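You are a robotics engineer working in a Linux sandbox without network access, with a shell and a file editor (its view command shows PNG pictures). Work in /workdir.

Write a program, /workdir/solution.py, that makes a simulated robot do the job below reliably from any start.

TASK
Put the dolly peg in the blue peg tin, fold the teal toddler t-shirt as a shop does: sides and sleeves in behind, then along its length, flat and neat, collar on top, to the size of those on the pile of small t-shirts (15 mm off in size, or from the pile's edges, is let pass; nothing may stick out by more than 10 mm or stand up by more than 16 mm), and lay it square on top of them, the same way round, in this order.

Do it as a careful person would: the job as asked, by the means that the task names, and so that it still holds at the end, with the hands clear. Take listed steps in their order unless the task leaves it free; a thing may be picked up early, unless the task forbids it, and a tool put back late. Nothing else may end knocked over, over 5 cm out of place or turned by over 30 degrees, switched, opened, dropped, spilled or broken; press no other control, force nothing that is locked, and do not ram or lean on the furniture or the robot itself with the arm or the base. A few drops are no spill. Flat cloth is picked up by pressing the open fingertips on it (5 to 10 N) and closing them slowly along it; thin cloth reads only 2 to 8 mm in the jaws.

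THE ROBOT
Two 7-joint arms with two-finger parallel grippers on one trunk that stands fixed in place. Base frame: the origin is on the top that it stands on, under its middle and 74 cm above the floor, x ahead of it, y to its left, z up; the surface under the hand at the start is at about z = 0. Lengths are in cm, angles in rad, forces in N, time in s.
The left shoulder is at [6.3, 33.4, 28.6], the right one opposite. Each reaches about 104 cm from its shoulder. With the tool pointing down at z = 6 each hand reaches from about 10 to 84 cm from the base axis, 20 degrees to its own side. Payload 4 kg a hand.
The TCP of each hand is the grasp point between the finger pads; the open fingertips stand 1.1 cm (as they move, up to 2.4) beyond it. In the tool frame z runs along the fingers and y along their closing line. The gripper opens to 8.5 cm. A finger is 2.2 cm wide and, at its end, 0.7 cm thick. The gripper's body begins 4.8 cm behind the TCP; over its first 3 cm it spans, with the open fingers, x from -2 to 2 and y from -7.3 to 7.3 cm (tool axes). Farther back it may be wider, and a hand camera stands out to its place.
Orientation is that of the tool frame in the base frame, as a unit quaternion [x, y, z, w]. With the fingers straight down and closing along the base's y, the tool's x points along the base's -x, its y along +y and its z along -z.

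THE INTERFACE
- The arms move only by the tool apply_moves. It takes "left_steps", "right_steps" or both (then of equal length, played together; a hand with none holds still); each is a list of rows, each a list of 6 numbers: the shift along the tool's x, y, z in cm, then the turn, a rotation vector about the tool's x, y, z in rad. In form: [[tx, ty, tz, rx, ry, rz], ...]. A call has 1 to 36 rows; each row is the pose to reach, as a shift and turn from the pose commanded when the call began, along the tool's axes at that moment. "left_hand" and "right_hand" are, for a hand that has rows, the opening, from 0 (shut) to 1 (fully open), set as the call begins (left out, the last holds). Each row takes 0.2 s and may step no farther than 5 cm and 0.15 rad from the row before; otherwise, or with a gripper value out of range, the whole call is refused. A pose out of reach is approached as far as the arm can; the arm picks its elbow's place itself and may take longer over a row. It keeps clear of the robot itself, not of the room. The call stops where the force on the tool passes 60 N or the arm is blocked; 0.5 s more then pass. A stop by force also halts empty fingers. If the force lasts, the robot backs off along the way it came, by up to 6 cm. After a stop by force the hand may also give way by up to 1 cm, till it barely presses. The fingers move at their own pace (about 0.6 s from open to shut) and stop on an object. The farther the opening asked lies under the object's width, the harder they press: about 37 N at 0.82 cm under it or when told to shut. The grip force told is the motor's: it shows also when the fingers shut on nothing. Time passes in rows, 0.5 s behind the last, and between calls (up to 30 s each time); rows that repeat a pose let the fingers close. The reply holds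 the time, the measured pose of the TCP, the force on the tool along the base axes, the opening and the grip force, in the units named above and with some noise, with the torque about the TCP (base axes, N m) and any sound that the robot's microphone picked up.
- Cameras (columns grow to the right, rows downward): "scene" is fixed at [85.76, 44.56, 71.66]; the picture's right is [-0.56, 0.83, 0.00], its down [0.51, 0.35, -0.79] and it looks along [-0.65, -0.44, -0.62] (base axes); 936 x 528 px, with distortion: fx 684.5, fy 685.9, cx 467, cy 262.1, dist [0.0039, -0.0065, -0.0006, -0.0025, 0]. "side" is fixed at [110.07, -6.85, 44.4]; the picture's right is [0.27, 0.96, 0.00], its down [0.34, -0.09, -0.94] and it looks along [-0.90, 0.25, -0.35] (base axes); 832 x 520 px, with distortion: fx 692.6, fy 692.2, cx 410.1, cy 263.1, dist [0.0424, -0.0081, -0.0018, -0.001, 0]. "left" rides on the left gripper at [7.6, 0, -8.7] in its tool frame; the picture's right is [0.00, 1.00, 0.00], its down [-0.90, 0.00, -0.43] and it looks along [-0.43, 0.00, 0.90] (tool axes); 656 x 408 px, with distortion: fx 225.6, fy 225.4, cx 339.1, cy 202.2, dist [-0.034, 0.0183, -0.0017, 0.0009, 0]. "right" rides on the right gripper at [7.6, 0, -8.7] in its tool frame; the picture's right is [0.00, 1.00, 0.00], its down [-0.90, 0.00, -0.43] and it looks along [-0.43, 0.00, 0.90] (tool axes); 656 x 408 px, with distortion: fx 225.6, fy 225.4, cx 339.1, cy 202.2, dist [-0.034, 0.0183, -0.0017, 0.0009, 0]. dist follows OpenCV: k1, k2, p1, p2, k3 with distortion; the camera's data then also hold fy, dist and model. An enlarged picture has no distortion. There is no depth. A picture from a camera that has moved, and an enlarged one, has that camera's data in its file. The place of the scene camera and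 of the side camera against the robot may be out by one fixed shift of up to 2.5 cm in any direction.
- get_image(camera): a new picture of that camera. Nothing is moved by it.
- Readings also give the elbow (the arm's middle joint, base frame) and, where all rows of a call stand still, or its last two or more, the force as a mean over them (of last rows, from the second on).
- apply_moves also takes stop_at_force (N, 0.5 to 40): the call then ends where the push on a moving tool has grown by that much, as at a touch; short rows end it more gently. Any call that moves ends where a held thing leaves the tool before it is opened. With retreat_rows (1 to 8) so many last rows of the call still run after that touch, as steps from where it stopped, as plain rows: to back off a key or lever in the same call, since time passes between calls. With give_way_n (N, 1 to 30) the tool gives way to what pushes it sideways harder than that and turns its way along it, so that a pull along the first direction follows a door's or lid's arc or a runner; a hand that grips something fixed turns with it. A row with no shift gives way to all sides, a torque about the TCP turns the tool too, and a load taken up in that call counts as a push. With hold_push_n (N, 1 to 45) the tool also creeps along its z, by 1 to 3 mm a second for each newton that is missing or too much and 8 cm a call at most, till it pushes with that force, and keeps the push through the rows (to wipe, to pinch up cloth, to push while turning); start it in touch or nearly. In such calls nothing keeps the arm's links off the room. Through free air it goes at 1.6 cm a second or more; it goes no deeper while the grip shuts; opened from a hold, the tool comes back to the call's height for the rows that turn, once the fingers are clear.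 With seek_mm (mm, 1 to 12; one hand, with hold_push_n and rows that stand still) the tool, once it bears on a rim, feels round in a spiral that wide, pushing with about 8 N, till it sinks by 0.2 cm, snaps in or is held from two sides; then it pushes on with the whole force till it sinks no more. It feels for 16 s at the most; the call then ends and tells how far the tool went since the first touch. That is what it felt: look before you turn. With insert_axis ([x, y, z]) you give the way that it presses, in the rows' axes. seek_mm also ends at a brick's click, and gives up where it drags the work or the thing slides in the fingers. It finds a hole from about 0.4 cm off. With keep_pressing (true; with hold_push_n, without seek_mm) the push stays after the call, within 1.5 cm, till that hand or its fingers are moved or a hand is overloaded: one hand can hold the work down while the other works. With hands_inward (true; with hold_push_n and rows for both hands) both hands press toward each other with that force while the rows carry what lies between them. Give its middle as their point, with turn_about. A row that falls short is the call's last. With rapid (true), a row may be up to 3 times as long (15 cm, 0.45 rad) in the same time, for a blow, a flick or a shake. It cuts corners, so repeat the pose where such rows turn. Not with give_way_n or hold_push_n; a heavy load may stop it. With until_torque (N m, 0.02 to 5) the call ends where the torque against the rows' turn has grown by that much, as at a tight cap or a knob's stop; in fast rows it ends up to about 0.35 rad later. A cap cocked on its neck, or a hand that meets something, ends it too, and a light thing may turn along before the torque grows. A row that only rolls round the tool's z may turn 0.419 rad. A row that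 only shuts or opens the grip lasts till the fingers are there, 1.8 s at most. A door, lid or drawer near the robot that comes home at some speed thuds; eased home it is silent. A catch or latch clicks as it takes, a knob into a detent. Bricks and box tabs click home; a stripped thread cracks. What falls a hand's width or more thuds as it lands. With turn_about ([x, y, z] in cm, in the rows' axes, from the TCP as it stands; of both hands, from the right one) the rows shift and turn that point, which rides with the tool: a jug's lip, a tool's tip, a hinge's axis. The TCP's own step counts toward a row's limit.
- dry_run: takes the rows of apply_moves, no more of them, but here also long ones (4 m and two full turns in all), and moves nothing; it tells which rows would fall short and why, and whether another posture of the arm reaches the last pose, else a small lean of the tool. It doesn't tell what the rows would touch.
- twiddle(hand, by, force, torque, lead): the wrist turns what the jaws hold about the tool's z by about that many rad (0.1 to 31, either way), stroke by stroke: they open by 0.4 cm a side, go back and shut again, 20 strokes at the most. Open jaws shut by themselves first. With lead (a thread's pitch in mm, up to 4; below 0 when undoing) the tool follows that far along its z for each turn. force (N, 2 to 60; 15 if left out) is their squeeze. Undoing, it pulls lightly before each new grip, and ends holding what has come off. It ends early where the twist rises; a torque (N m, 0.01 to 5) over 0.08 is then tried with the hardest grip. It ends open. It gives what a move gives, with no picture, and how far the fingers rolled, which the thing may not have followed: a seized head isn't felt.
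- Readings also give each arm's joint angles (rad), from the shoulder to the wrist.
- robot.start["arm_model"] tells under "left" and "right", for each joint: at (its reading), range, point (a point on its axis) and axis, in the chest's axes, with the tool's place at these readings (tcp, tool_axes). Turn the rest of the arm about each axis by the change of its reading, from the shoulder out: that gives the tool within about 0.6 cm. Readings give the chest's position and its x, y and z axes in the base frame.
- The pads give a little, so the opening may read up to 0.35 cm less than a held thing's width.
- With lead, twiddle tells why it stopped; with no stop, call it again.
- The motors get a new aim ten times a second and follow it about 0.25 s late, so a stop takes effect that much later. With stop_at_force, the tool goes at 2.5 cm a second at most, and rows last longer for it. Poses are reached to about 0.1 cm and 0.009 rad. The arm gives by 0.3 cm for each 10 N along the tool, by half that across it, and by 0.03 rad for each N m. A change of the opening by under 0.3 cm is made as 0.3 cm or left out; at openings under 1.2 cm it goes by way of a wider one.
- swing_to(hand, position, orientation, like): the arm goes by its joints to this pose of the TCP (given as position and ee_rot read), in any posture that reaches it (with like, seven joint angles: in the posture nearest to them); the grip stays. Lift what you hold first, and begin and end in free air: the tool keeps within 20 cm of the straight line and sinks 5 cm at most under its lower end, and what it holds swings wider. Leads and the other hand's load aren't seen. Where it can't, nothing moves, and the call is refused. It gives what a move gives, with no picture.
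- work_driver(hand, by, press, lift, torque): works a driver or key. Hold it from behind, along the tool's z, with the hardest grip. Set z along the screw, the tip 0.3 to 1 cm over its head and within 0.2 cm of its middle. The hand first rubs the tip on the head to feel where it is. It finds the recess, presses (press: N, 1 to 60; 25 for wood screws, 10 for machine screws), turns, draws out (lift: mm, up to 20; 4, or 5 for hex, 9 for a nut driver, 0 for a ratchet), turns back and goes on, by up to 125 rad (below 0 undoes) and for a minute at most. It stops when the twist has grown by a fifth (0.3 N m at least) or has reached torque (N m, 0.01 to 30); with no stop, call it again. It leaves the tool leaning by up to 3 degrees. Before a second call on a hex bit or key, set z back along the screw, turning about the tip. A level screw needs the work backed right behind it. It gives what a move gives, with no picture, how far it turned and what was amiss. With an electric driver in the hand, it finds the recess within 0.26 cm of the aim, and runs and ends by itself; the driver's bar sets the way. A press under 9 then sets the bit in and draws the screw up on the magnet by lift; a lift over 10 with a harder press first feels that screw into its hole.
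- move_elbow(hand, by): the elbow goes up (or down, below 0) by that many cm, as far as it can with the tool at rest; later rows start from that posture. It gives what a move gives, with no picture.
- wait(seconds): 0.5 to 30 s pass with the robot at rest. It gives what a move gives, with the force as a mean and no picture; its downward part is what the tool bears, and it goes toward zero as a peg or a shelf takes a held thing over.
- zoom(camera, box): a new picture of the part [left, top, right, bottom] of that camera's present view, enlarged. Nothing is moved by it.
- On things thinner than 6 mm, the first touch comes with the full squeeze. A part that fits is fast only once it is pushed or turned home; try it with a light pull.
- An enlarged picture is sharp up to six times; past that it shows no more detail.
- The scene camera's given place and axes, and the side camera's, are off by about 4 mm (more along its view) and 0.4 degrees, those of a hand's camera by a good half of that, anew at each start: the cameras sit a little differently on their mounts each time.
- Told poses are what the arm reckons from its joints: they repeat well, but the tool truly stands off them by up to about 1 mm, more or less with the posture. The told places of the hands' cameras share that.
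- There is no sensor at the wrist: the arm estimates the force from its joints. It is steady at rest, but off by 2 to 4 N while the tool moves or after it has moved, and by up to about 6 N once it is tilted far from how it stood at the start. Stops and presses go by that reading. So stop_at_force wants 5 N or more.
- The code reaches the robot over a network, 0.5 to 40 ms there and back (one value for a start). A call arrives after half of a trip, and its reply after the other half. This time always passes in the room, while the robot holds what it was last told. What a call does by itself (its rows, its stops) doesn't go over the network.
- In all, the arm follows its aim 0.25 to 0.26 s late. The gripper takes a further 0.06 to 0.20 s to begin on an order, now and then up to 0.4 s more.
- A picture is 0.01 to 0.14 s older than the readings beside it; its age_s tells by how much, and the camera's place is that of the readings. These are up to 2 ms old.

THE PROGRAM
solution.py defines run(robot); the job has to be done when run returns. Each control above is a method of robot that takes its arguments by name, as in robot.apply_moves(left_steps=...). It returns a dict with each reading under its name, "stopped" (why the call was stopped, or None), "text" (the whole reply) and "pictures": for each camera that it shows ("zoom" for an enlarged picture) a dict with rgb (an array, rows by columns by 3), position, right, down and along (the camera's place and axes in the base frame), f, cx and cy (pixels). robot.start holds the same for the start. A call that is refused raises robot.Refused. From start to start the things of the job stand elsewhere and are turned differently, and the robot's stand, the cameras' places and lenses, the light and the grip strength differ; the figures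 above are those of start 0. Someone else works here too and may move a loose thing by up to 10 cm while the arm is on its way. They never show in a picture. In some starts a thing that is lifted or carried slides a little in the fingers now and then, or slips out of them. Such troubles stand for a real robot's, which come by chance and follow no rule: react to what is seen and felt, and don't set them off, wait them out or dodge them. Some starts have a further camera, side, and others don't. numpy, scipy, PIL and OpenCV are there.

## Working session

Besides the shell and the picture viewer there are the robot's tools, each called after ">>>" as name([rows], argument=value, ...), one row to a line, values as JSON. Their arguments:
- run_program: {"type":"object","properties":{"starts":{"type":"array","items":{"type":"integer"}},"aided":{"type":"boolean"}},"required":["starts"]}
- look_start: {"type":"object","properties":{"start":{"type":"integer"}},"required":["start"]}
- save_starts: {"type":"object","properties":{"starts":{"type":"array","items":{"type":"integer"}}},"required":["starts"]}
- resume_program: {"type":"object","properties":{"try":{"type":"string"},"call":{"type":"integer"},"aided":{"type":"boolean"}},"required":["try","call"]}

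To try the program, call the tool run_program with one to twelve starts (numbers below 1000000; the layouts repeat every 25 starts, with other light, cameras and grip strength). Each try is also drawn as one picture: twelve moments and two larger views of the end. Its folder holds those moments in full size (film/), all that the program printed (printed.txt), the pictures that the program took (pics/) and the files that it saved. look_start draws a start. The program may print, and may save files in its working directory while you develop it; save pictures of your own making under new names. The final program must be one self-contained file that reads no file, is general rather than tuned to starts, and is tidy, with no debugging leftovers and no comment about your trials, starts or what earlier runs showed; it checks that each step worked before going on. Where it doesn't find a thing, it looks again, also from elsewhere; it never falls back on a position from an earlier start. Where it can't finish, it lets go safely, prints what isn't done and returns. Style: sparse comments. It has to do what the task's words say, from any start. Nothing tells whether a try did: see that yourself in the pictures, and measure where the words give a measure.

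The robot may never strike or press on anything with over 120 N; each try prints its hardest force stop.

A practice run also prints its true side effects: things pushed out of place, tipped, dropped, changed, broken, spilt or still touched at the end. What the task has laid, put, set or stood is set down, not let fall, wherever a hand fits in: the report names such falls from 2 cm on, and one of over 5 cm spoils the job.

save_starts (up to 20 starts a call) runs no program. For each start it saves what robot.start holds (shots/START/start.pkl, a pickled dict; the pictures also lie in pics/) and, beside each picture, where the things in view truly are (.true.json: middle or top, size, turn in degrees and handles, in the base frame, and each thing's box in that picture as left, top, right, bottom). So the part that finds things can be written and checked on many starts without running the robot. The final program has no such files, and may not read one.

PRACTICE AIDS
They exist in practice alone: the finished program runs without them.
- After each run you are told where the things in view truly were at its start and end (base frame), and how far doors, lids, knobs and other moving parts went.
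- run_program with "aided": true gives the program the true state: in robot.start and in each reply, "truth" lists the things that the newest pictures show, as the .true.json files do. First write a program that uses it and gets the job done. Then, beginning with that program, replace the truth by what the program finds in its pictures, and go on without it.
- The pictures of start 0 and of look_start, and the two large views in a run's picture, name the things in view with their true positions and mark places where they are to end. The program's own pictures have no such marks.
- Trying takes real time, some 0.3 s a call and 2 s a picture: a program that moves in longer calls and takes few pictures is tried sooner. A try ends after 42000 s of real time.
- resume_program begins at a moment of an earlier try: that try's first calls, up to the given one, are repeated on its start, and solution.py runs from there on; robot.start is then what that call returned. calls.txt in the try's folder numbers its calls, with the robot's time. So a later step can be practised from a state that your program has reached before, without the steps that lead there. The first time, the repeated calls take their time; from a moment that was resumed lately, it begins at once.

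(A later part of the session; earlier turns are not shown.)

```bash
cd /workdir && cat src/b_see.py
```

```text
class Grid:
    """A patch of the level plane as seen from above: rows run along -x, columns along -y."""

    def __init__(self, centre, half, scale):
        self.scale = scale
        self.corner = xy(centre) + half
        self.shape = tuple(np.broadcast_to(np.round(2 * np.asarray(half) * scale).astype(int), 2))

    def places(self, cells):
        return self.corner - (np.asarray(cells) + 0.5) / self.scale

    def cells(self, places):
        return (self.corner - np.asarray(places)) * self.scale - 0.5

    def all_places(self):
        return self.places(np.moveaxis(np.indices(self.shape), 0, -1))

    def sample(self, field, places, outside):
        cells = np.moveaxis(self.cells(places), -1, 0)
        return ndimage.map_coordinates(field, cells, order=1, cval=outside, output=float)

    def disc(self, radius):
        n = 2 * max(1, round(radius * self.scale)) + 1
        return cv2.getStructuringElement(cv2.MORPH_ELLIPSE, (n, n))

    def opened(self, mask, radius):
        return cv2.morphologyEx(mask.astype(np.uint8), cv2.MORPH_OPEN, self.disc(radius)) > 0

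    def closed(self, mask, radius):
        return cv2.morphologyEx(mask.astype(np.uint8), cv2.MORPH_CLOSE, self.disc(radius)) > 0

    def grown(self, mask, radius):
        return cv2.dilate(mask.astype(np.uint8), self.disc(radius)) > 0

    def depth(self, mask):
        """Distance to the mask's edge, above zero inside it."""
        inside, outside = (cv2.distanceTransform(m.astype(np.uint8), cv2.DIST_L2, 0) for m in (mask, ~mask))
        return np.clip(np.where(mask, inside - 0.5, 0.5 - outside) / self.scale, -200, 200)

    def blobs(self, mask, least):
        labels, n = ndimage.label(mask)
        sizes = np.bincount(labels.ravel(), minlength=n + 1)[1:] / self.scale ** 2
        return [ndimage.binary_fill_holes(labels == i + 1) for i in np.argsort(-sizes) if sizes[i] >= least]

    def area(self, mask):
        return mask.sum() / self.scale ** 2

    def outline(self, mask):
        found = cv2.findContours(mask.astype(np.uint8), cv2.RETR_EXTERNAL, cv2.CHAIN_APPROX_NONE)[0]
        return self.places(max(found, key=len)[:, 0, ::-1])

    def middle(self, mask):
        return self.places(ndimage.center_of_mass(mask))

    def box(self, mask):
        """The least rectangle round the mask: its frame, headed along its length, and its width and length."""
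        centre, size, angle = cv2.minAreaRect(self.outline(mask).astype(np.float32))
        angle = math.radians(angle + (90 if size[1] > size[0] else 0))
        return Frame(np.array(centre), angle), np.sort(size) + 1 / self.scale

    def hull(self, mask):
        return self.filled(cv2.convexHull(self.outline(mask).astype(np.float32))[:, 0])

    def filled(self, polygon):
        mask = np.zeros(self.shape, np.uint8)
        return cv2.fillPoly(mask, [np.round(self.cells(polygon)[:, ::-1] * 16).astype(np.int32)], 1, shift=4) > 0


def tints(rgb):
    """Green against red, and blue against green."""
    f = np.log(rgb.astype(np.float32) + 2)
    return f[..., 1] - f[..., 0], f[..., 2] - f[..., 1]


class View:
    """A picture laid onto a grid at height z; its tints are told against the table's."""

    def __init__(self, picture, grid, z, table):
        self.grid = grid
        self.table_is = table  # DEV
        places = grid.all_places()
        uv = np.nan_to_num(project(picture, np.dstack([places, np.full(grid.shape, z)])), nan=-9).astype(np.float32)
        h, w = picture["rgb"].shape[:2]
        self.seen = (uv[..., 0] > 1) & (uv[..., 0] < w - 2) & (uv[..., 1] > 1) & (uv[..., 1] < h - 2)
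        self.rgb = cv2.remap(np.asarray(picture["rgb"], np.float32), uv[..., 0], uv[..., 1], cv2.INTER_LINEAR)
        soft = cv2.GaussianBlur(self.rgb, (0, 0), 1.0)
        u, v = tints(soft)
        self.u, self.v, self.light = u - table[0], v - table[1], soft[..., 1] / table[2]
        self.clipped = soft[..., 0] > 247

    def table(self):
        return self.seen & (self.u > -0.075) & ((self.u < 0.1) | self.clipped & (self.u < 0.25)) & (np.abs(self.v) < 0.17)

    def coloured(self):
        """Neither the table's colour nor the grey of the robot, nor a blend of the two."""
        return self.seen & (self.light > 0.25) & ((self.u < -0.11) | (np.abs(self.v - 1.55 * self.u) > 0.33))

    def teal(self):
        return self.seen & (self.u > 0.34) & (self.v > 0.45 * self.u) & (self.v < 1.05 * self.u) & (self.light > 0.15)

    def printed(self):
        """White or yellow, as the print on the shirt's front."""
        return self.seen & (self.light > 0.9) & (self.u > -0.05) & (self.u < 0.4) & ((self.u > 0.12) | (self.v < -0.15))

    def blue(self):
        return self.seen & (self.u > 0.08) & (self.v > 0.4) & (self.v - self.u > 0.2)

    def red(self):
        return self.seen & (self.u < -0.2) & (self.v > 0.2)


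def table_colour(picture):
    """The commonest wood colour of the top ahead of the robot, and how much of it is washed out."""
    rgb = View(picture, Grid((32, 0), np.array([22, 30]), 2), 0, (0, 0, 1)).rgb.reshape(-1, 3)
    u, v = tints(rgb)
    wood = (rgb[:, 1] > 40) & (u < 0.02) & (u > -0.45) & (v < -0.1)
    if wood.sum() < 200:
        return (-0.25, -0.43, 130.0), 1.0
    return (np.median(u[wood]), np.median(v[wood]), np.median(rgb[wood, 1])), float(np.mean(rgb[:, 1] > 245))


TABLE = Grid((35, 0), np.array([45, 70]), 2)
Thing = namedtuple("Thing", "frame size")


def rectangle(size):
    return np.array([[-1, 1], [1, 1], [1, -1], [-1, -1]]) * np.asarray(size) / 2


def patches(grid, mask, least):
    return grid.blobs(grid.closed(grid.opened(mask, 0.2), 0.4), least)


def find_tin(view, on_top):
    for mask in patches(view.grid, view.blue(), 40):
        frame, size = view.grid.box(mask)
        if 5 < size[0] < 14 and 11 < size[1] < 22 and on_top(frame.centre):
            return Thing(frame, size)
    return None


def find_pile(view, on_top):
    """The top shirt of the pile, headed toward its collar, where the shoulders leave the corners bare."""
    for mask in patches(view.grid, view.red(), 150):
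        frame, size = view.grid.box(mask)
        if 15 < size[0] and size[1] < 24 and view.grid.area(mask) > 0.8 * size.prod() and on_top(frame.centre):
            bare = norm(view.grid.outline(mask)[:, None] - frame.place(rectangle(size))).min(0)
            quarter = int(np.argmax(np.minimum(bare, np.roll(bare, -1)) + [0.2, 0, 0.2, 0]))
            return Thing(Frame(frame.centre, frame.angle - quarter * math.pi / 2), size[::-1] if quarter % 2 else size)
    return None


def peg_kernels(scale, angle):
    """A peg's quarters as filters: light wood, a dark slot, and a shadow round it."""
    size = 12 * scale + 1
    across, length = np.moveaxis(Frame(0, angle).local(Grid((0, 0), size / scale / 2, 3 * scale).all_places()), -1, 0)
    beyond = np.maximum(np.abs(across) - 0.7, np.abs(length) - 4.5)
    shade = np.select([beyond > 0, (np.abs(across) < 0.17) & (length < 1)], [-0.5, -1.0], 1.0)
    for a, b in itertools.product((1, -1), repeat=2):
        part = (beyond < 0.7) & (a * across > 0) & (b * length > 0)
        kernel = np.where(part, shade - shade[part].mean(), 0).astype(np.float32)
        yield cv2.resize(kernel * 18 / np.abs(kernel).sum(), (size, size), interpolation=cv2.INTER_AREA)


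def find_peg(view, within):
    """The likeliest place of the peg, and its contrast."""
    grid, angles = view.grid, np.arange(48) * math.pi / 24
    light, wood = np.log(view.rgb[..., 1] + 2), view.table().astype(np.float32)
    share, ground = (cv2.GaussianBlur(f, (0, 0), 2 * grid.scale) for f in (wood, wood * light))
    light = np.clip(light - ground / (share + 1e-3), -0.7, 0.4)
    quarters = np.array([[cv2.filter2D(light, -1, k) for k in peg_kernels(grid.scale, a)] for a in angles])
    hidden = grid.opened(~view.seen | (view.light < 0.3), 0.5)
    scores = (2 * quarters.min(1) + quarters.mean(1)) / 3 * (within & (share > 0.7) & (grid.depth(hidden) < -2.5))
    best = np.unravel_index(scores.argmax(), scores.shape)
    return Frame(grid.places(best[1:]), angles[best[0]]), scores[best]


def find_shirt(view):
    """The teal patch, with its print."""
    grid = view.grid
    for teal in patches(grid, view.teal(), 60):
        return patches(grid, teal | grid.hull(teal) & view.printed(), 0)[0]
    return None


def relief(pictures, grid, levels):
    """The height at which the weave matches best between the pictures, at each place; nan where that is unclear."""
    def weave(picture, z):
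        light = np.log(View(picture, grid, z, (0, 0, 1)).rgb[..., 1] + 2)
        fine = cv2.GaussianBlur(light, (0, 0), 0.8) - cv2.GaussianBlur(light, (0, 0), 0.33 * grid.scale)
        return fine / np.sqrt(cv2.GaussianBlur(fine ** 2, (0, 0), 0.3 * grid.scale) + 1e-5)

    match = np.array([np.mean([cv2.GaussianBlur(a * b, (0, 0), 0.5 * grid.scale)
                               for a, b in itertools.combinations([weave(p, z) for p in pictures], 2)], 0) for z in levels])
    heights = levels[match.argmax(0)]
    smooth = np.abs(heights - ndimage.median_filter(heights, int(1.5 * grid.scale))) < 0.4
    return np.where(smooth & (match.max(0) > 0.3), heights, np.nan)


class Room:
    """What is known of the top: where it ends, what stands on it, and how much room there is at each place."""

    LOW, TALL = 4.3, 16.0

    def __init__(self, posts):
        self.to_posts = np.min([norm(TABLE.all_places() - p) for p in posts], 0) - 5.5
        self.inside = self.to_tin = self.to_pile = self.to_low = self.to_others = np.full(TABLE.shape, 99.0)
        self.tin = self.pile = None

    def learn(self, views):
        shirt = np.any([mask for mask in map(find_shirt, views) if mask is not None] + [self.inside > 999], 0)
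        taken = np.any([TABLE.opened(v.coloured(), 0.5) for v in views], 0) & ~TABLE.grown(shirt, 1.5)
        bare = TABLE.closed(np.any([v.table() for v in views], 0) & ~taken | shirt, 0.5)
        parts = TABLE.blobs(TABLE.opened(bare, 1.5), 500)
        if not parts:
            raise Trouble("the table top is not made out")
        top = TABLE.hull(parts[0])
        self.inside = TABLE.depth(top)
        for view in views:
            self.follow(view)
        self.to_others = -TABLE.depth(TABLE.opened(top & ~bare & (self.to_posts > 8) & (self.to_low > 4), 1.0))

    def on_top(self, p):
        return TABLE.sample(self.inside, [p], -99)[0] > -2

    def follow(self, view, least=3.0):
        """Keeps track of the tin and the pile, if they are seen to have moved by at least that much."""
        def newer(old, new):
            return new if new and (not old or norm(new.frame.centre - old.frame.centre) >= least) else old

        self.tin, self.pile = newer(self.tin, find_tin(view, self.on_top)), newer(self.pile, find_pile(view, self.on_top))
        self.to_tin, self.to_pile = (-TABLE.depth(TABLE.filled(thing.frame.place(rectangle(thing.size + 0.6)))) if thing
                                     else np.full(TABLE.shape, 99.0) for thing in (self.tin, self.pile))
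        self.to_low = np.minimum(self.to_tin, self.to_pile)

    def hazard(self):
        """How bad each place is for cloth to lie on."""
        kinds = ((self.inside, 9, 0.1), (self.to_posts, 5, 0.1), (self.to_pile, 3, 0.03), (self.to_tin, 3, 0.08),
                 (self.to_others - 2, 9, 0.1), (TABLE.all_places()[..., 0], 9, 0.03))
        return sum(weight * np.clip(1.5 - distance, 0, most) ** 2 for distance, most, weight in kinds)

    def footing(self, points):
        """How bad it is to plan a pinch at these points, given that the cloth may come to lie a little off."""
        clear = np.min([self.inside + 1, self.to_tin, np.maximum(self.to_pile, 1.5 - self.to_pile), self.to_others], 0)
        return TABLE.sample(np.clip(5.5 - clear, 0, 6) ** 2 + 3 * (self.to_pile < 0), points, 40).sum(-1)

    def ground(self, places):
        """The height of cloth that is draped over the low things."""
        return np.clip(self.LOW - 0.4 - 1.2 * TABLE.sample(self.to_low, places, 99), 0, self.LOW - 0.4)

    def stood_on(self, keys):
        """The keys of a move, raised where its pinch is on the pile or its fingers pass over the low things."""
        on_pile = TABLE.sample(self.to_pile, keys[1][..., :2], 99) < 0.5
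        rises = [on_pile * (self.LOW - 0.2)] * 2
        rises += [(TABLE.sample(self.to_low, q[..., :2], 99) < 3) * np.maximum(0, self.LOW + 0.9 - q[..., 2]) for q in keys[2:]]
        return [q + pose((0, 0), rise, 0) for q, rise in zip(keys, rises)]

    def headroom(self, points):
        low, others = (TABLE.sample(field, points[..., :2], 99) for field in (self.to_low, self.to_others))
        z = points[..., 2]
        return np.min([z + 0.5, np.maximum(z - self.LOW, low - 1), np.maximum(z - self.TALL, others)], 0)
```

```bash
cd /workdir && cat src/c_shirt.py src/d_plan.py
```

```text
HEM, CUFF = np.array([14.5, -18.5]), np.array([22.4, 10.0])
HEM_OUT, CUFF_OUT = unit([1.0, -1.0]), unit([1.0, 0.2])
HALF = np.array([HEM, (14.3, 3.8), (18.0, 3.0), CUFF, (12.3, 15.8), (5.9, 18.6), (4.8, 19.8), (2.5, 18.7), (0, 18.4)])
PATTERN = np.vstack([HALF, HALF[-2::-1] * [-1, 1]])
SHEET = Grid((0, 0), 60, 4)
PATTERN_DEPTH = SHEET.depth(SHEET.filled(PATTERN)) - 0.1
Tip = namedtuple("Tip", "point out merit")
Block = namedtuple("Block", "frame size ragged")


def dense(polygon, step):
    return np.vstack([np.linspace(a, b, int(norm(b - a) / step) + 1, endpoint=False)
                      for a, b in zip(polygon, np.roll(polygon, -1, 0))])


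class Crease(namedtuple("Crease", "angle offset")):
    """A line across the pattern; what lies beyond it is turned over."""

    def beyond(self, p):
        return dot(p, along(self.angle)) - self.offset

    def mirrored(self, p):
        return p - 2 * self.beyond(p)[..., None] * along(self.angle)

    def folded(self, p):
        return np.where(self.beyond(p)[..., None] > 0, self.mirrored(p), p)

    def depth(self, p):
        layers = SHEET.sample(PATTERN_DEPTH, [p, self.mirrored(p)], -30)
        return np.minimum(-self.beyond(p), layers.max(0))


NO_CREASE = Crease(0.0, 50.0)


class Lie(namedtuple("Lie", "frame crease misfit")):
    """How the shirt lies, if it is flat but for one crease."""

    def place(self, p):
        return self.frame.place(self.crease.folded(p))

    def under(self, place):
        """The points of the pattern that lie at a place, one for each layer."""
        p = self.frame.local(place)
        layers = np.array([p, self.crease.mirrored(p)])
        depths = SHEET.sample(PATTERN_DEPTH, layers, -30)
        return layers[depths >= min(-1.5, depths.max())]

    def covered(self, p):
        """How deep the pattern's point p lies inside the other layer."""
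        return SHEET.sample(PATTERN_DEPTH, [self.crease.mirrored(p)], -30)[0]


class Catalogue:
    """The pattern's outlines under all single creases, to be matched at any turn."""

    RADII, TURNS = np.arange(4, 28, 1.5), np.arange(72) * math.pi / 36

    def __init__(self):
        self.polar = self.RADII[:, None, None] * along(self.TURNS)
        cells = Grid((0, 0), 30, 1).all_places()
        self.creases = [Crease(a, d) for a in self.TURNS[::2] for d in np.arange(0, 24, 2.0)]
        self.middles = [cells[c.depth(cells) > 0].mean(0) for c in self.creases]
        self.shapes = np.array([self.signature(c.depth(m + self.polar)) for c, m in zip(self.creases, self.middles)])

    def signature(self, depth):
        return np.clip(depth, -2, 2) * np.sqrt(self.RADII)[:, None]

    def guesses(self, cloth, count):
        seen = self.signature(cloth.depth(Frame(cloth.middle, 0.0).place(self.polar)))
        overlap = np.fft.irfft((np.fft.rfft(seen) * np.fft.rfft(self.shapes).conj()).sum(1))
        cost = (self.shapes ** 2).sum((1, 2)) - 2 * overlap.max(1)
        for i in np.argsort(cost)[:count]:
            angle = self.TURNS[overlap[i].argmax()]
            yield np.r_[cloth.middle - Frame(0, angle).way(self.middles[i]), angle, self.creases[i]]


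class Cloth:
    """The shirt as seen from above."""

    def __init__(self, view, mask):
        self.view = view  # DEV
        self.grid, self.mask, self.places = view.grid, mask, view.grid.all_places()
        self.area, self.middle = self.grid.area(mask), self.grid.middle(mask)
        self.edge, self.field = self.grid.outline(mask), self.grid.depth(mask)
        self.shade = ndimage.gaussian_gradient_magnitude(np.log(view.rgb[..., 1] + 2), 0.15 * self.grid.scale) * self.grid.scale
        self.red = self.grid.opened(view.red(), 0.4)
        self.print_area = self.grid.area(self.grid.opened(view.printed() & (self.field > 0.5), 0.25))

    def depth(self, p):
        return self.grid.sample(self.field, p, -20)

    def extreme(self, way, near, within):
        """The point of the outline that lies farthest along way, near a place."""
        gaps = norm(self.edge - near)
        edge = self.edge[gaps <= max(within, gaps.min())]
        reach = edge @ way
        return edge[reach > reach.max() - 0.15].mean(0)

    def rim(self, near, inward):
        """Where the cloth begins, going inward past a place."""
        line = near + np.linspace(-3, 4, 71)[:, None] * inward
        inside = self.depth(line) > 0
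        return line[inside.argmax()] if inside.any() else near

    def tip(self, way, near, within):
        """A corner of the outline. A sharp one with no other edges near it is likely a single layer."""
        point = self.extreme(way, near, within)
        gaps = norm(self.places - point)
        out = unit(point - self.places[self.mask & (gaps < 3.5)].mean(0))
        inner = self.shade[(self.field > 0.55) & (gaps < 4)]
        rough = np.percentile(inner, 90) if len(inner) else 1.0
        return Tip(point, out, -10 * max(self.mask[gaps < 3].mean(), 0.24) - 3 * rough)

    def tips(self):
        disc = self.grid.disc(3.0).astype(np.float32)
        share = self.grid.sample(cv2.filter2D(self.mask.astype(np.float32), -1, disc / disc.sum()), self.edge, 1)
        found = []
        for p in self.edge[np.argsort(share)[:np.count_nonzero(share < 0.42)]]:
            if all(norm(p - tip.point) > 4 for tip in found):
                found.append(self.tip(unit(p - self.places[self.mask & (norm(self.places - p) < 3.5)].mean(0)), p, 1.5))
        return found

    def lie(self, catalogue):
        edge, rim = self.edge[::6], dense(PATTERN, 1.5)

        def misses(x):
            frame, crease = Frame(x[:2], x[2]), Crease(*x[3:])
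            return np.r_[crease.depth(frame.local(edge)), np.minimum(self.depth(frame.place(crease.folded(rim))), 0)]

        fits = [optimize.least_squares(misses, x, loss="cauchy", f_scale=0.5, x_scale=[1, 1, 0.05, 0.05, 1], max_nfev=30)
                for x in catalogue.guesses(self, 14)]
        best = min(fits, key=lambda fit: fit.cost)
        x = best.x
        crease = Crease(*x[3:]) if Crease(*x[3:]).beyond(PATTERN).max() > 2.5 else NO_CREASE
        return Lie(Frame(x[:2], x[2]), crease, np.minimum(np.abs(best.fun), 3).sum() / len(edge))

    def block(self, angle):
        """The folded shirt as a rectangle headed about that way, and how far anything sticks out of it."""
        for _ in range(3):
            frame = Frame(self.middle, angle)
            x, y = frame.local(self.edge).T
            band = (y > y.min() + 2) & (y < y.max() - 4.5)
            sides = [band & (k * x > 0) for k in (-1, 1)]
            if min(side.sum() for side in sides) < 20:
                return Block(frame, np.zeros(2), 99.0)
            angle -= np.mean([np.polyfit(y[side], x[side], 1)[0] for side in sides])
        low = np.array([np.median(x[sides[0]]), np.median(y[(y < 0) & (np.abs(x) < 0.7 * x.max())])])
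        high = np.array([np.median(x[sides[1]]), y.max()])
        ragged = max(low[0] - x.min(), x.max() - high[0], low[1] - y.min())
        return Block(Frame(frame.place((low + high) / 2), frame.angle), high - low, ragged)


Hold = namedtuple("Hold", "points yaws")
Route = namedtuple("Route", "poses hands index cost")
PRESS_Z, DRAG, ARCH = 0.05, 5.0, 0.55
LAY_PITCH, FOLD_PITCH = 0.25, 0.7


def path(keys):
    """Keys of poses [..., hold, 6] as paths [..., hold, key, 6]."""
    return np.stack(np.broadcast_arrays(*keys), -2)


def pinching(hold):
    return [pose(hold.points, z, hold.yaws) for z in (8, PRESS_Z)]


def leaving(keys):
    """The keys, and one more that draws the fingers out along themselves."""
    back = -4.5 * pointing(keys[-1])
    return keys + [keys[-1] + pose(back, back[..., 2], 0)]


def lifting(hold, starts, way, depth, rises=0.0):
    """Keys that lift the cloth till it hangs free and bring the held points over the starts, each higher by its rise."""
    middles = [p.mean(-2, keepdims=True) for p in (hold.points, starts)]
    before, after = hold.points - middles[0], starts - middles[1]
    if starts.shape[-2] == 2:
        turn = wrap(heading(after) - heading(before))[..., :1]
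    else:
        turn = wrap(heading(way) - hold.yaws)
    keys, top = pinching(hold), depth + 7
    for t, spread, z in ((0, 0.3, 0.4 * top), (0, 1, top - 3), (0.25, 1, top), (0.5, 1, top), (0.75, 1, top), (1, 1, top - 5)):
        reach = norm(before) + (norm(after) - norm(before)) * spread
        place = middles[0] + (middles[1] - middles[0]) * t + along(heading(before) + turn * t) * reach[..., None]
        keys.append(pose(place, z + rises * spread, hold.yaws + turn * t))
    return keys


def laying(hold, ends, way, depth, pitch=0.0):
    """Keys that lift the cloth and lay it down along way, drawing it straight, with the fingers trailing by pitch."""
    ahead = dot(ends - ends.mean(-2, keepdims=True), way)
    keys = lifting(hold, ends - way * (depth + DRAG + 2 + ahead[..., None]), way, depth, ahead)
    yaws, lean = keys[-1][..., 3], -way * pitch
    low = pose(ends - way * 4, 3.3, yaws, lean)
    return keys + [keys[-1] + (low - keys[-1]) * t for t in (0.25, 0.5, 0.7, 0.85, 1)] + [pose(ends, 0.9, yaws, lean)]


def folding(keys, ends, end_z):
    """The keys, and more that take the held points over in an arch to the ends."""
    start = keys[-1]
    shift = ends - start[..., :2]
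    end = pose(ends, end_z, start[..., 3], -unit(shift) * FOLD_PITCH)
    rise = pose((0, 0), 0.8 + ARCH * norm(shift) / 2, 0)
    return keys + [start + (end - start) * (1 - math.cos(a)) / 2 + rise * math.sin(a) for a in np.arange(1, 7) * math.pi / 6]


def stacking(hold, ends, way, depth, floor):
    """Keys that lift a packet by one end and lay it down along way on a floor."""
    keys = lifting(hold, ends - way * (depth + DRAG), way, depth + floor - 3)
    end, bulge = pose(ends, floor + 1.5, keys[-1][..., 3]), pose(way * 2, 2, 0)
    return keys + [keys[-1] + (end - keys[-1]) * t + bulge * math.sin(t * math.pi) for t in (0.25, 0.5, 0.75, 1)]


def gaps(balls, radii, others, other_radii):
    """How far each ball is from the nearest of the others."""
    squares = sum((balls[..., None, k] - others[..., None, :, k]) ** 2 for k in range(3))
    return (np.sqrt(squares) - other_radii).min(-1) - radii


class Planner:
    """Finds routes that keep the arms in reach and clear of everything. A route's poses run by key and hand."""

    BODY = np.array([(0, 0, 3)] + [(-0.7 - 0.37 * (z - 10), 0, z) for z in range(10, 71, 6)], np.float32)
    BODY_RADII = np.array([7.0] + [5.3] * 11, np.float32)
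    HOME = np.array([36.0, 0.0])
    # The ways to bend a pair of poses: any at all, or each hand's yaw and its lean with and across that, and a shift of both.
    ANY_BEND = np.eye(12).reshape(12, 2, 6) * (5, 5, 5, 0.3, 0.3, 0.3)
    CLOTH_BEND = np.concatenate([ANY_BEND[[3, 4, 5, 9, 10, 11]], ANY_BEND[:2] + ANY_BEND[6:8]])
    PINCH_STIFFNESS = (3.0, 0.6, 12.0) * 2 + (1e5,) * 2
    LAY_STIFFNESS = (0.5, 0.15, 0.15) * 2 + (1e5,) * 2
    HANG_STIFFNESS = (0.1, 0.03, 0.03) * 2 + (1e5,) * 2
    CARRY_STIFFNESS = (0.05, 0.02, 0.02) * 2 + (0.05,) * 2

    def __init__(self, arms, room):
        self.arms, self.room, self.chance = [arms[s] for s in SIDES], room, np.random.default_rng(0)
        self.tried = []  # DEV
        parks = [np.array([46.0, 51.0 * SIGN[s]]) for s in SIDES]
        self.parked = np.array([pose(p, 26, arm.inward(p)) for p, arm in zip(parks, self.arms)])

    def spare(self, poses):
        """How far the pairs of poses keep from each of their limits; the first is that the arms don't cross."""
        radii, hand = Arm.RADII, Arm.HAND_BALLS
        balls = [np.asfortranarray(arm.balls(poses[:, i]), np.float32) for i, arm in enumerate(self.arms)]
        between, middle = poses[:, 0, :2] - poses[:, 1, :2], poses[..., :2].mean(1)
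        ahead = unit(sum(unit(middle - arm.base) for arm in self.arms) + (0.3, 0))
        spare = [3 * (dot(between, left_of(ahead)) + 0.4 * norm(between))[:, None]]
        for i, (arm, own) in enumerate(zip(self.arms, balls)):
            q = poses[:, i]
            spare += [gaps(own[:, 5:], radii[5:], balls[1 - i], radii) - 1,
                      gaps(own[:, 7:], radii[7:], self.BODY, self.BODY_RADII) - 1.5,
                      gaps(own[:, hand], radii[hand], own[:, :6], radii[:6]) - 3.5,
                      self.room.headroom(own[:, hand]) - radii[hand],
                      np.c_[2 * arm.joints(q)[2] - 1, (2.8 - np.abs(arm.twist(q))) * 20, (1.3 - norm(q[:, 4:])) * 20]]
        return np.concatenate(spare, 1, dtype=np.float32)

    def faults(self, poses):
        """By how much the pairs of poses miss their limits, rounded off where they just meet them."""
        flat = poses.reshape(-1, 2, 6)
        spare = np.concatenate([self.spare(np.asfortranarray(flat[i:i + 1000])) for i in range(0, len(flat), 1000)])
        return np.ascontiguousarray((np.sqrt(spare ** 2 + 0.2) - spare) / 2).reshape(poses.shape[:-2] + (-1,))

    def bend(self, poses, ways, stiffness, free=1.0, rough=False):
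        """The routes [route, key, hand, 6] bent to meet their limits, their costs, and their worst faults."""
        ahead, count = along(poses[..., 3]), len(ways)
        nudges, u = 0.01 * np.eye(count + 1, count, -1)[:, None, None], np.zeros(poses.shape[:2] + (count,))

        def bent(u):
            d = np.tensordot(u, ways, 1) * free
            return poses + np.concatenate([d[..., :4], d[..., 4:5] * ahead + d[..., 5:] * left_of(ahead)], -1)

        rounds, smooth = (4, 0.0) if rough else (14, 0.15)
        for _ in range(rounds):
            faults = self.faults(bent(u + nudges))
            slopes = np.moveaxis(faults[1:] - faults[0], 0, -2) * 100
            kinks = -np.diff(u, 2, axis=1, prepend=u[:, :1], append=u[:, -1:])
            pull = slopes @ faults[0, ..., None] + (stiffness * u + smooth * kinks)[..., None]
            step = np.linalg.solve(slopes @ slopes.swapaxes(-1, -2) + np.eye(count) * (stiffness + 0.5)[..., None], pull)[..., 0]
            u -= step / np.maximum(1, norm(step) / 1.5)[..., None]
        poses = bent(u)
        faults = self.faults(poses)
        if not rough:
            faults = np.concatenate([faults, self.faults((poses[:, 1:] + poses[:, :-1]) / 2) / 2], 1)
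        costs = (faults ** 2).sum((1, 2)) + (stiffness * u ** 2).sum((1, 2)) + smooth * (np.diff(u, axis=1) ** 2).sum((1, 2))
        return poses, costs, faults.max((1, 2))

    def choices(self, paths):
        """Each way to give the paths [path, hold, key, 6] to the hands, and those hands; a hand without one is parked."""
        count, found = paths.shape[1], []
        for hands, flips in itertools.product(itertools.permutations(range(2), count), itertools.product((0, math.pi), repeat=count)):
            poses = np.tile(self.parked, (len(paths), paths.shape[2], 1, 1))
            for q, hand, flip in zip(paths.swapaxes(0, 1), hands, flips):
                twist = self.arms[hand].twist(q) - flip
                turns = np.round((twist.max(-1) + twist.min(-1)) / (4 * math.pi))[..., None]
                poses[..., hand, :] = q + pose((0, 0), 0, flip + 2 * math.pi * turns)
            found.append((poses, hands))
        return map(np.array, zip(*found))

    def attempts(self, keys, picks, rough):
        """Bends the likeliest choices for each path through the keys. Results run by pick, then by path."""
        kept = np.arange(len(keys))[1::2] if rough else np.arange(len(keys))
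        paths = path(keys)[..., kept, :]
        poses, hands = self.choices(paths.reshape((-1,) + paths.shape[-3:]))
        faults = self.faults(poses)
        order = np.argsort((faults.max(-1) + 2 * faults[..., 0]).sum(-1), 0)[:picks]
        poses, hands = np.concatenate(poses[order, np.arange(order.shape[1])]), hands[order.ravel()]
        free = (hands[..., None] == np.arange(2)).any(1)[:, None, :, None]
        z = np.where(free, poses[..., 2:3], 99).min(2)
        kinds = [kept[:, None] == 1, z < 6, z > np.maximum(20, z.max(1, keepdims=True) - 4)]
        stiffness = np.select(kinds, [self.PINCH_STIFFNESS, self.LAY_STIFFNESS, self.CARRY_STIFFNESS], self.HANG_STIFFNESS)
        count = 8 if z.max() > 20 else 6
        return hands, *self.bend(poses, self.CLOTH_BEND[:count], stiffness[..., :count], free, rough)

    def strain(self, keys):
        """A quick guess at the cost of each path through the keys, of which the second is the pinch."""
        _, _, costs, worst = self.attempts(keys, 2, True)
        return (costs + 8 * np.maximum(0, worst - 0.4)).reshape((2,) + path(keys).shape[:-3]).min(0)

    def routes(self, keys, costs=0.0):
        """Safe routes along any of the paths through the keys, the cheapest first."""
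        costs = np.broadcast_to(costs, path(keys).shape[:-3]).ravel()
        hands, poses, bends, worst = self.attempts(keys, 3 if len(costs) > 6 else 8, False)
        index = np.arange(len(hands)) % len(costs)
        costs = costs[index] + bends
        self.tried += [(self.faults(q), q) for q in poses[np.argsort(worst)[:3]]]  # DEV
        return [Route(poses[i], tuple(hands[i].tolist()), index[i], costs[i]) for i in np.argsort(costs) if worst[i] < 1]

    def rigid_routes(self, keys, costs):
        """Like routes, for a load that allows no bending."""
        paths = path(keys)
        poses, hands = self.choices(paths.reshape((-1,) + paths.shape[-3:]))
        faults = self.faults(poses)
        costs = np.broadcast_to(costs, paths.shape[:-3]).ravel() + (faults ** 2).sum((2, 3))
        safe = np.argwhere(faults.max((2, 3)) < 0.8)
        return sorted((Route(poses[c, i], tuple(hands[c].tolist()), i, costs[c, i]) for c, i in safe), key=lambda route: route.cost)

    def flights(self, start, goal):
        """Safe routes through the air that go round each arm's own base, with the hands well apart."""
        paces = np.array([(1, 1), (0.5, 2.5), (2.5, 0.5)])[:, None]
        t = ((1 - np.cos(np.linspace(0, math.pi, 17)[1:-1, None])) / 2) ** paces
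        bases = np.array([arm.base for arm in self.arms])
        out, back = start[:, :2] - bases, goal[:, :2] - bases
        poses = start + (goal - start) * t[..., None]
        radius = norm(out) + (norm(back) - norm(out)) * t
        places = bases + along(heading(out) + (heading(back) - heading(out)) * t) * radius[..., None]
        between = places - places[..., ::-1, :]
        poses[..., :2] = places + unit(between) * np.maximum(0, 12 - norm(between) / 2)[..., None]
        poses[..., 2] = np.maximum(poses[..., 2], 12)
        poses, costs, worst = self.bend(poses, self.ANY_BEND, np.full(t.shape[:2] + (12,), 0.07))
        return [np.concatenate([poses[i], [goal]]) for i in np.argsort(costs + (0, 1, 1)) if worst[i] < 1]

    def placements(self, outlines, judge):
        """The best frames for a piece of work, and their costs: for what its weighted outlines lie on, and as judged."""
        lattice = Grid((0, 0), 60, 0.3).all_places().reshape(-1, 2)
        parts = [np.vstack([dense(o, 2.5), lattice[SHEET.sample(SHEET.filled(o), lattice, 0) > 0.5]]) for o, _ in outlines]
        points, hazard = np.vstack(parts), self.room.hazard()
        weights = np.concatenate([np.full(len(part), weight) for part, (_, weight) in zip(parts, outlines)])

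        def frames(spots):
            return Frame(spots[:, None, :2], spots[:, 2:])

        def ground(spots):
            places = frames(spots).place(points)
            return TABLE.sample(hazard, places, 10) @ weights + (norm(np.average(places, 1, weights) - self.HOME) / 12) ** 2

        centres, spots = Grid(self.HOME, np.array([36, 54]), 1 / 4).all_places().reshape(-1, 2), []
        for angle in np.arange(24) * math.pi / 12:
            turned = np.c_[centres + self.chance.uniform(-2, 2, 2), np.full(len(centres), angle)]
            spots.append(turned[np.argsort(ground(turned))[:12]])
        spots = np.vstack(spots)
        costs = ground(spots) + judge(frames(spots))
        for parents, spread in ((20, 2.0), (10, 1.2), (5, 0.7)):
            near = np.repeat(spots[np.argsort(costs)[:parents]], 60 // parents, 0)
            near += self.chance.normal(0, spread, near.shape) * (1, 1, 0.06)
            spots, costs = np.vstack([spots, near]), np.r_[costs, ground(near) + judge(frames(near))]
        best = []
        for i in np.argsort(costs):
            if len(best) < 12 and all(norm((spots[i] - spots[j]) * (1, 1, 20)) > 0.5 * len(best) for j in best):
                best.append(i)
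        return frames(spots[best]), costs[best]
```

```bash
cd /workdir && cat src/e_work.py src/f_peg.py
```

```text
Shot = namedtuple("Shot", "camera picture")
STATIONS = np.array([(38.0, 26.0), (38.0, -26.0), (46.0, 0.0)])
JAWS, PAT_JAWS, LEAN_RISE = 3.0, 4.0, 0.55


def by_side(poses, hands=(0, 1)):
    return {SIDES[i]: poses[:, i] for i in hands}


class Worker:
    """Looks about, and takes the hands where they are wanted."""

    def __init__(self, robot):
        self.bot = Bot(robot)
        self.room = Room([np.zeros(2)] + [arm.base for arm in self.bot.arm.values()])
        self.planner = Planner(self.bot.arm, self.room)
        self.colours, self.eyes = {}, SIDES

    def view(self, shot, grid, z):
        return View(shot.picture, grid, z, self.colours[shot.camera])

    def closeup(self, shot, centre, radius, z, draped=False):
        picture, grid = self.bot.zoom(shot.camera, shot.picture, centre, radius), Grid(centre, radius + 1, 8)
        return self.view(Shot(shot.camera, picture), grid, z + draped * self.room.ground(grid.all_places()))

    def survey(self):
        """Finds which hand cameras see well, and maps the top with them."""
        self.swing([self.bot.arm[s].eye_pose(over) for s, over in zip(SIDES, STATIONS)])
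        shots, washed = [Shot(s, self.bot.picture(s)) for s in SIDES], {}
        for s, picture in shots:
            self.colours[s], washed[s] = table_colour(picture)
        self.eyes = [s for s in SIDES if washed[s] <= max(0.3, min(washed.values()))]
        shots = [shot if shot.camera in self.eyes else self.look(over) for shot, over in zip(shots, STATIONS)]
        shots.append(self.look(STATIONS[2]))
        self.room.learn([self.view(shot, TABLE, 1.5) for shot in shots[::-1]])
        return shots[::-1]

    def look(self, over, distance=58):
        """A picture from above a place, or from as near to that as a camera gets."""
        eyes = sorted(self.eyes, key=lambda s: abs(norm(over - self.bot.arm[s].base) - 44))
        for aside, s in itertools.product((0, 6, 12, 20), eyes):
            goal = self.planner.parked.copy()
            goal[SIDES.index(s)] = self.bot.arm[s].eye_pose(over + aside * unit(STATIONS[2] - over), distance)
            if self.planner.faults(goal).max() < 2 and self.fly(goal, {s: OPEN}):
                return Shot(s, self.bot.picture(s))
        raise Trouble("no camera can be brought over the work")

    def locate(self, name, finder):
        """The tin or the pile, measured from straight above, and the view of it."""
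        places = [thing.frame.centre for thing in [getattr(self.room, name)] if thing] + list(STATIONS)
        for _ in range(6):
            if not places:
                break
            over = places.pop(0)
            shot = self.look(over, 48)
            rough = finder(self.view(shot, TABLE, 3.2), self.room.on_top)
            if rough and norm(rough.frame.centre - over) > 7:
                places.insert(0, rough.frame.centre)
            elif rough:
                view = self.closeup(shot, rough.frame.centre, 17, 3.2)
                if thing := finder(view, self.room.on_top):
                    self.room.follow(view, 0)
                    return thing, view
        raise Trouble(f"the {name} is not found")

    def swing(self, goal):
        waiting = dict(zip(SIDES, goal))
        for s in SIDES * 2:
            if s in waiting and self.bot.swing(s, waiting[s]):
                del waiting[s]
        return not waiting

    def hop(self, goal, grip):
        self.bot.resync()
        flights = map(by_side, self.planner.flights(np.array([self.bot.cmd[s] for s in SIDES]), goal))
        paths = next(filter(self.bot.can, flights), None)
        return paths is not None and self.bot.go(paths, grip=grip)

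    def fly(self, goal, grip=None):
        """Takes both hands through the air, by way of their parking places if need be."""
        return self.hop(goal, grip) or self.swing(self.planner.parked) and self.hop(goal, grip)

    def approach(self, routes, opening):
        """Brings the hands over the start of the first route that the arms can follow."""
        for n, route in enumerate(routes):
            if sum(other.hands == route.hands for other in routes[:n]) > 4:
                continue
            for s, park in zip(SIDES, self.planner.parked):
                if self.bot.contorted(s) and self.bot.cmd[s][2] > 15:
                    self.bot.swing(s, park)
            paths = by_side(route.poses[1:], route.hands)
            if self.fly(route.poses[0], dict.fromkeys(paths, opening)) and self.bot.can(paths):
                return route
        return None

    def pinch(self, poses, opening):
        """Presses the fingertips on the cloth and closes them. A hand that misses tries again, wider and firmer."""
        empty = list(poses)
        for wider, deeper in ((0, 0), (1.2, 0.15)):
            if not self.bot.go({s: [raised(poses[s], 2)] for s in empty}, grip=dict.fromkeys(empty, opening + wider)):
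                return False
            self.bot.go({s: [raised(poses[s], LEAN_RISE * norm(poses[s][4:]) - deeper)] for s in empty}, step=0.8)
            self.bot.grip(dict.fromkeys(empty, 0))
            log('        widths', [self.bot.width(s) for s in poses], [self.bot.last[s + '_ft_force'][2] for s in poses])  # DEV
            empty = [s for s in poses if not self.holding([s])]
            if not empty:
                break
        return not empty

    def holding(self, sides):
        return all(0.1 < self.bot.width(s) < 2 for s in sides)

    def carry(self, paths):
        """Follows the paths with the cloth. After a slip, what is still held is laid down all the same."""
        if self.bot.go(paths):
            return self.holding(paths)
        key = np.sum([norm(p[:, :3] - self.bot.cmd[s][:3]) for s, p in paths.items()], 0).argmin()
        if not self.bot.go({s: p[key:] for s, p in paths.items()}):
            self.lower(paths)
        return False

    def lower(self, sides):
        drop = min(self.bot.cmd[s][2] for s in sides) - 6
        if drop > 0:
            self.bot.go({s: [raised(self.bot.cmd[s], -drop)] for s in sides}, stop_at_force=15)

    def let_go(self, sides, opening=3.0, away=None):
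        self.bot.grip(dict.fromkeys(sides, opening))
        self.bot.go({s: [away[s] if away else raised(self.bot.cmd[s], 9)] for s in sides}, step=3)

    def handle(self, routes, opening):
        """Takes the cloth along one of the routes. Gives that route, or None, and whether the cloth came along."""
        route = self.approach(routes, opening)
        if not route:
            return None, False
        paths = by_side(route.poses, route.hands)
        done = self.pinch({s: p[1] for s, p in paths.items()}, opening) and self.carry({s: p[2:-1] for s, p in paths.items()})
        self.let_go(paths, away=done and {s: p[-1] for s, p in paths.items()})
        return route, done

    def pat(self, places, way, floor):
        """Presses the cloth down at each place with two fingertips that are spread along way."""
        keys = [pose([p], floor + z, heading(left_of(way))) for p in places for z in (5.5, 0.9, 5.5)]
        route = self.approach(self.planner.routes(keys), PAT_JAWS)
        if route:
            (side, poses), = by_side(route.poses, route.hands).items()
            poses[1::3, 2] += norm(poses[1::3, 4:])
            if not self.bot.go({side: np.repeat(poses, np.tile([1, 2, 1], len(places)), 0)[1:]}, step=3):
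                self.let_go([side])
        return route is not None

    def heights(self, centre, radius, levels):
        """A height map from three pictures taken a little apart."""
        side, picture = self.look(centre, 46)
        pictures, home = [self.bot.zoom(side, picture, centre, radius + 3)], self.bot.cmd[side]
        for turn in (-1.0, 1.0):
            back = along(self.bot.arm[side].inward(centre) + turn) * 8
            if not any(self.bot.can({side: [q]}) and self.bot.go({side: [q]}) for q in (home + pose(k * back, 0, 0) for k in (1, -1))):
                raise Trouble("the height of the t-shirt cannot be measured")
            pictures.append(self.bot.zoom(side, self.bot.picture(side), centre, radius + 3))
        grid = Grid(centre, radius, 10)
        return grid, relief(pictures, grid, levels)

    def give_up(self):
        """Sets down whatever is held, and draws the hands back."""
        for s in SIDES:
            if self.bot.width(s) < 2:
                self.lower([s])
            if self.bot.cmd[s][2] < 10:
                self.let_go([s])
        self.swing(self.planner.parked)


class PegWork:
    """Puts the peg in the tin."""

    SURE, HOVER, GRASP_Z = 0.24, 13.0, 0.3

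    def __init__(self, worker):
        self.worker, self.bot, self.room = worker, worker.bot, worker.room

    def run(self, shots):
        for _ in range(5):
            self.worker.locate("tin", find_tin)
            peg = self.seek(shots)
            if peg and self.move(peg) and self.in_tin():
                return
            shots = self.worker.survey()
            if self.in_tin():
                return
        raise Trouble("the peg could not be put in the tin")

    def seek(self, shots):
        """Tries the likeliest places in the wide views from close by."""
        grid = Grid((40, 0), np.array([36, 58]), 4)
        places = grid.all_places()
        within = TABLE.sample(np.minimum(self.room.inside, self.room.to_low), places, -9) > 0.5
        views = [self.worker.view(shot, grid, 1.0) for shot in shots]
        for _ in range(4):
            guess = max((find_peg(view, within) for view in views), key=lambda found: found[1])[0].centre
            peg, contrast = find_peg(self.worker.closeup(self.worker.look(guess, 45), guess, 15, 1.0), True)
            if contrast > self.SURE:
                return peg
            within &= norm(places - guess) > 8
        return None

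    def routes(self, peg):
        """From a place along the peg to the tin, with the peg along the tin's length."""
        tin, paths, costs = self.room.tin.frame, [], []
        for offset, half in itertools.product((0.5, -1.5, 2.5), (0, math.pi)):
            start, yaw = peg.place([0, offset]), peg.angle + wrap(tin.angle + half - peg.angle)
            end = tin.centre + along(yaw) * offset
            keys = [pose(start, z, peg.angle) for z in (self.HOVER, self.GRASP_Z, self.HOVER)]
            keys += [pose((start + end) / 2, 18, (peg.angle + yaw) / 2), pose(end, 18, yaw), pose(end, 5, yaw)]
            paths.append(keys)
            costs.append(0.3 * abs(offset) + 0.3 * abs(yaw - peg.angle) + max(0, 4.5 - TABLE.sample(self.room.to_low, [start], 99)[0]))
        routes = self.worker.planner.routes(list(np.swapaxes(paths, 0, 1)[:, :, None]), costs)
        return sorted(routes, key=lambda route: route.cost + 3 * (SIDES[route.hands[0]] not in self.worker.eyes))

    def sight(self, side, centre, z):
        return self.worker.view(Shot(side, self.bot.picture(side)), Grid(centre, 18, 8), z)

    def move(self, peg):
        for _ in range(4):
            route = self.worker.approach(self.routes(peg), 3.4)
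            if not route:
                return False
            (side, poses), = by_side(route.poses, route.hands).items()
            if side not in self.worker.eyes:
                break
            before, (peg, contrast) = peg, find_peg(self.sight(side, peg.centre, 1.0), True)
            if contrast < self.SURE:
                return False
            poses[:3, :2] += peg.centre - before.centre
            if norm(peg.centre - before.centre) < 1.2 and abs(wrap(peg.angle - before.angle)) < 0.2:
                break
        if self.bot.go({side: [raised(poses[1], 5)]}):
            self.bot.go({side: [raised(poses[1], norm(poses[1, 4:]))]}, step=1.5)
            self.bot.grip({side: 0.9})
        carried = self.held(side) and self.bot.go({side: poses[2:5]}) and self.held(side)
        if carried:
            self.set_down(side, poses[5])
        else:
            self.worker.lower([side])
        self.worker.let_go([side], 2.6)
        return carried

    def held(self, side):
        return 1.0 < self.bot.width(side) < 2

    def set_down(self, side, target):
        """Follows the tin if it has been moved, and lowers the peg till it touches the floor."""
        for _ in range(3):
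            old = self.room.tin.frame
            self.room.follow(self.sight(side, old.centre, 3.3), 1.5)
            new = self.room.tin.frame
            if new is old:
                break
            target = pose(target[:2] + new.centre - old.centre, 5, target[3] + wrap(2 * (new.angle - old.angle)) / 2, target[4:])
            self.bot.go({side: [raised(target, 13)]})
        if self.bot.go({side: [target, raised(target, -2.5)]}, step=2.5):
            self.bot.go({side: [raised(target, -4.8)]}, step=0.5, stop_at_force=6)

    def in_tin(self):
        tin, view = self.worker.locate("tin", find_tin)
        inner = view.grid.filled(tin.frame.place(rectangle(tin.size - 1.5)))
        return view.grid.area(view.grid.opened(inner & (view.v < 0.25) & (view.light > 0.4), 0.15)) > 4


class TinWork:
    """Sets the tin aside if it stands where the shirt is to be spread, and puts it back."""

    GRIP_Z, CLEARANCE, ELBOW_ROOM = 1.9, 0.7, 33.0

    def __init__(self, peg):
        self.peg, self.worker, self.bot, self.room = peg, peg.worker, peg.bot, peg.room
        self.home, self.size = self.room.tin
        self.outline, self.aside = dense(rectangle(self.size), 2.5), False

    def set_aside(self):
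        def crowding(frames):
            near = self.ELBOW_ROOM - norm(frames.place(self.outline) - middle)
            return np.mean(np.maximum(0, near) ** 2 + 0.4 * np.maximum(0, near + 14), -1)

        room, places = self.room, TABLE.all_places()
        roomy = np.min([room.inside + 2, room.to_posts - 2, room.to_pile + 2, room.to_others], 0) - 0.3 * norm(places - Planner.HOME)
        middle = places.reshape(-1, 2)[roomy.argmax()]
        log('        tin crowding', fm(middle), fm(crowding(room.tin.frame))) if not self.aside else 0  # DEV
        if self.aside or crowding(room.tin.frame) < 60:
            return False
        self.aside = True
        self.bring(self.worker.planner.chance.uniform((0, -65, -1.2), (72, 65, 1.2), (40000, 3)), crowding, 1.8)
        return True

    def put_back(self):
        def miss(frames):
            return 10 * np.mean(norm(frames.place(self.outline) - self.home.place(self.outline)) ** 2, -1)

        if self.aside:
            spots = self.worker.planner.chance.normal((*self.home.centre, 0), (1, 1, 0.1), (200, 3))
            if miss(self.bring(spots, miss, -1.0)) > 120:
                raise Trouble("the tin could not be put back")
            self.aside = False

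    def bring(self, spots, judge, margin):
        """Takes the tin to the best of the spots (x, y, turn from home) while that is worth it; gives where it then is."""
        for tries_left in range(4, -1, -1):
            if not self.peg.in_tin():
                self.peg.run(self.worker.survey())
            centre, angle = self.room.tin.frame
            start = Frame(centre, self.home.angle + wrap(2 * (angle - self.home.angle)) / 2)
            routes = self.routes(start, spots, judge, margin) if tries_left and judge(start) > 15 else []
            log('        tin', fm(judge(start)), len(routes), routes and (routes[0].hands, fm(routes[0].cost), fm(routes[0].poses[-1, routes[0].hands[0]], 2), fm(routes[0].poses[2:, routes[0].hands[0], 2].max())))  # DEV
            if not routes or judge(start) < routes[0].cost + 10:
                return start
            self.move(routes)

    def surroundings(self):
        """The room without the tin, and with the shirt as one of its low things."""
        room, shirt = copy.copy(self.room), find_shirt(self.worker.view(self.worker.look(STATIONS[2]), TABLE, 3.0))
        room.to_low = room.to_pile
        if shirt is not None:
            room.to_low = np.minimum(room.to_pile, -TABLE.depth(shirt))
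            room.LOW = 9.5 if (room.to_pile[shirt] < -4).any() else 6.3
        return room

    def routes(self, start, spots, judge, margin):
        """Straight to a spot, held by the middle of a wall, and barely lifted unless something lies in the way."""
        def least(field):
            return TABLE.sample(field, frames.place(self.outline), -9).min(-1)

        room, t = self.surroundings(), np.linspace(0, 1, 9)[:, None, None]
        frames = Frame(spots[:, None, :2], self.home.angle + spots[:, 2:])
        free = least(np.min([room.inside, room.to_posts - 1, room.to_low - 1, room.to_others - 2], 0)) > margin
        goals = Frame(frames.centre[free], frames.angle[free])
        frames = Frame(start.centre + (goals.centre - start.centre) * t[..., None], start.angle + (goals.angle - start.angle) * t)
        lifts = self.CLEARANCE + room.LOW * ndimage.maximum_filter1d(least(room.to_low) < 0.7, 3, 0)
        unsafe = (least(np.minimum(room.to_posts, room.to_others)) < 0.7) | (least(room.inside) < -3)
        costs = judge(goals) + 0.1 * norm(goals.centre - start.centre)[:, 0] + 10 * lifts.max(0) + 1000 * unsafe.any(0)
        best = np.argsort(costs + self.worker.planner.chance.uniform(0, 30, len(costs)))[:200]
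        frames, lifts, costs = Frame(frames.centre[:, best], frames.angle[:, best]), lifts[:, best], costs[best]
        walls, leans = np.array(list(itertools.product(range(4), (0, 0.3, -0.3, 0.55, -0.55)))).T
        yaws = frames.angle + walls * math.pi / 2
        points = frames.place(along(walls * math.pi / 2) * (self.size / 2 - 0.2))
        held = pose(points, self.GRIP_Z + LEAN_RISE * np.abs(leans), yaws, along(yaws) * leans[:, None])[..., None, :]
        keys = [raised(held[0], 10), held[0], *(held + pose((0, 0), lifts[..., None, None], 0)), raised(held[-1], self.CLEARANCE)]
        routes = Planner(self.bot.arm, room).rigid_routes(keys, costs[:, None] + 10 * leans ** 2 + walls % 2) if len(best) else []
        return [route for route in routes if route.cost < 1000]

    def move(self, routes):
        route = self.worker.approach(routes[:200], 4.0)
        if route:
            (side, poses), = by_side(route.poses, route.hands).items()
            if self.bot.go({side: [raised(poses[1], 3)]}) and self.bot.go({side: [poses[1]]}, step=0.8, stop_at_force=12):
                self.bot.grip({side: 0})
                show(self.bot, 'tin gripped')  # DEV
                if self.bot.width(side) < 2 and self.bot.go({side: poses[2:]}, step=3):
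                    self.bot.go({side: [raised(poses[-1], -self.CLEARANCE - 0.2)]}, step=0.4, stop_at_force=8)
                show(self.bot, f"tin down {tru(self.bot).get('blue peg tin')}")  # DEV
            self.worker.let_go([side], 2.4)
```

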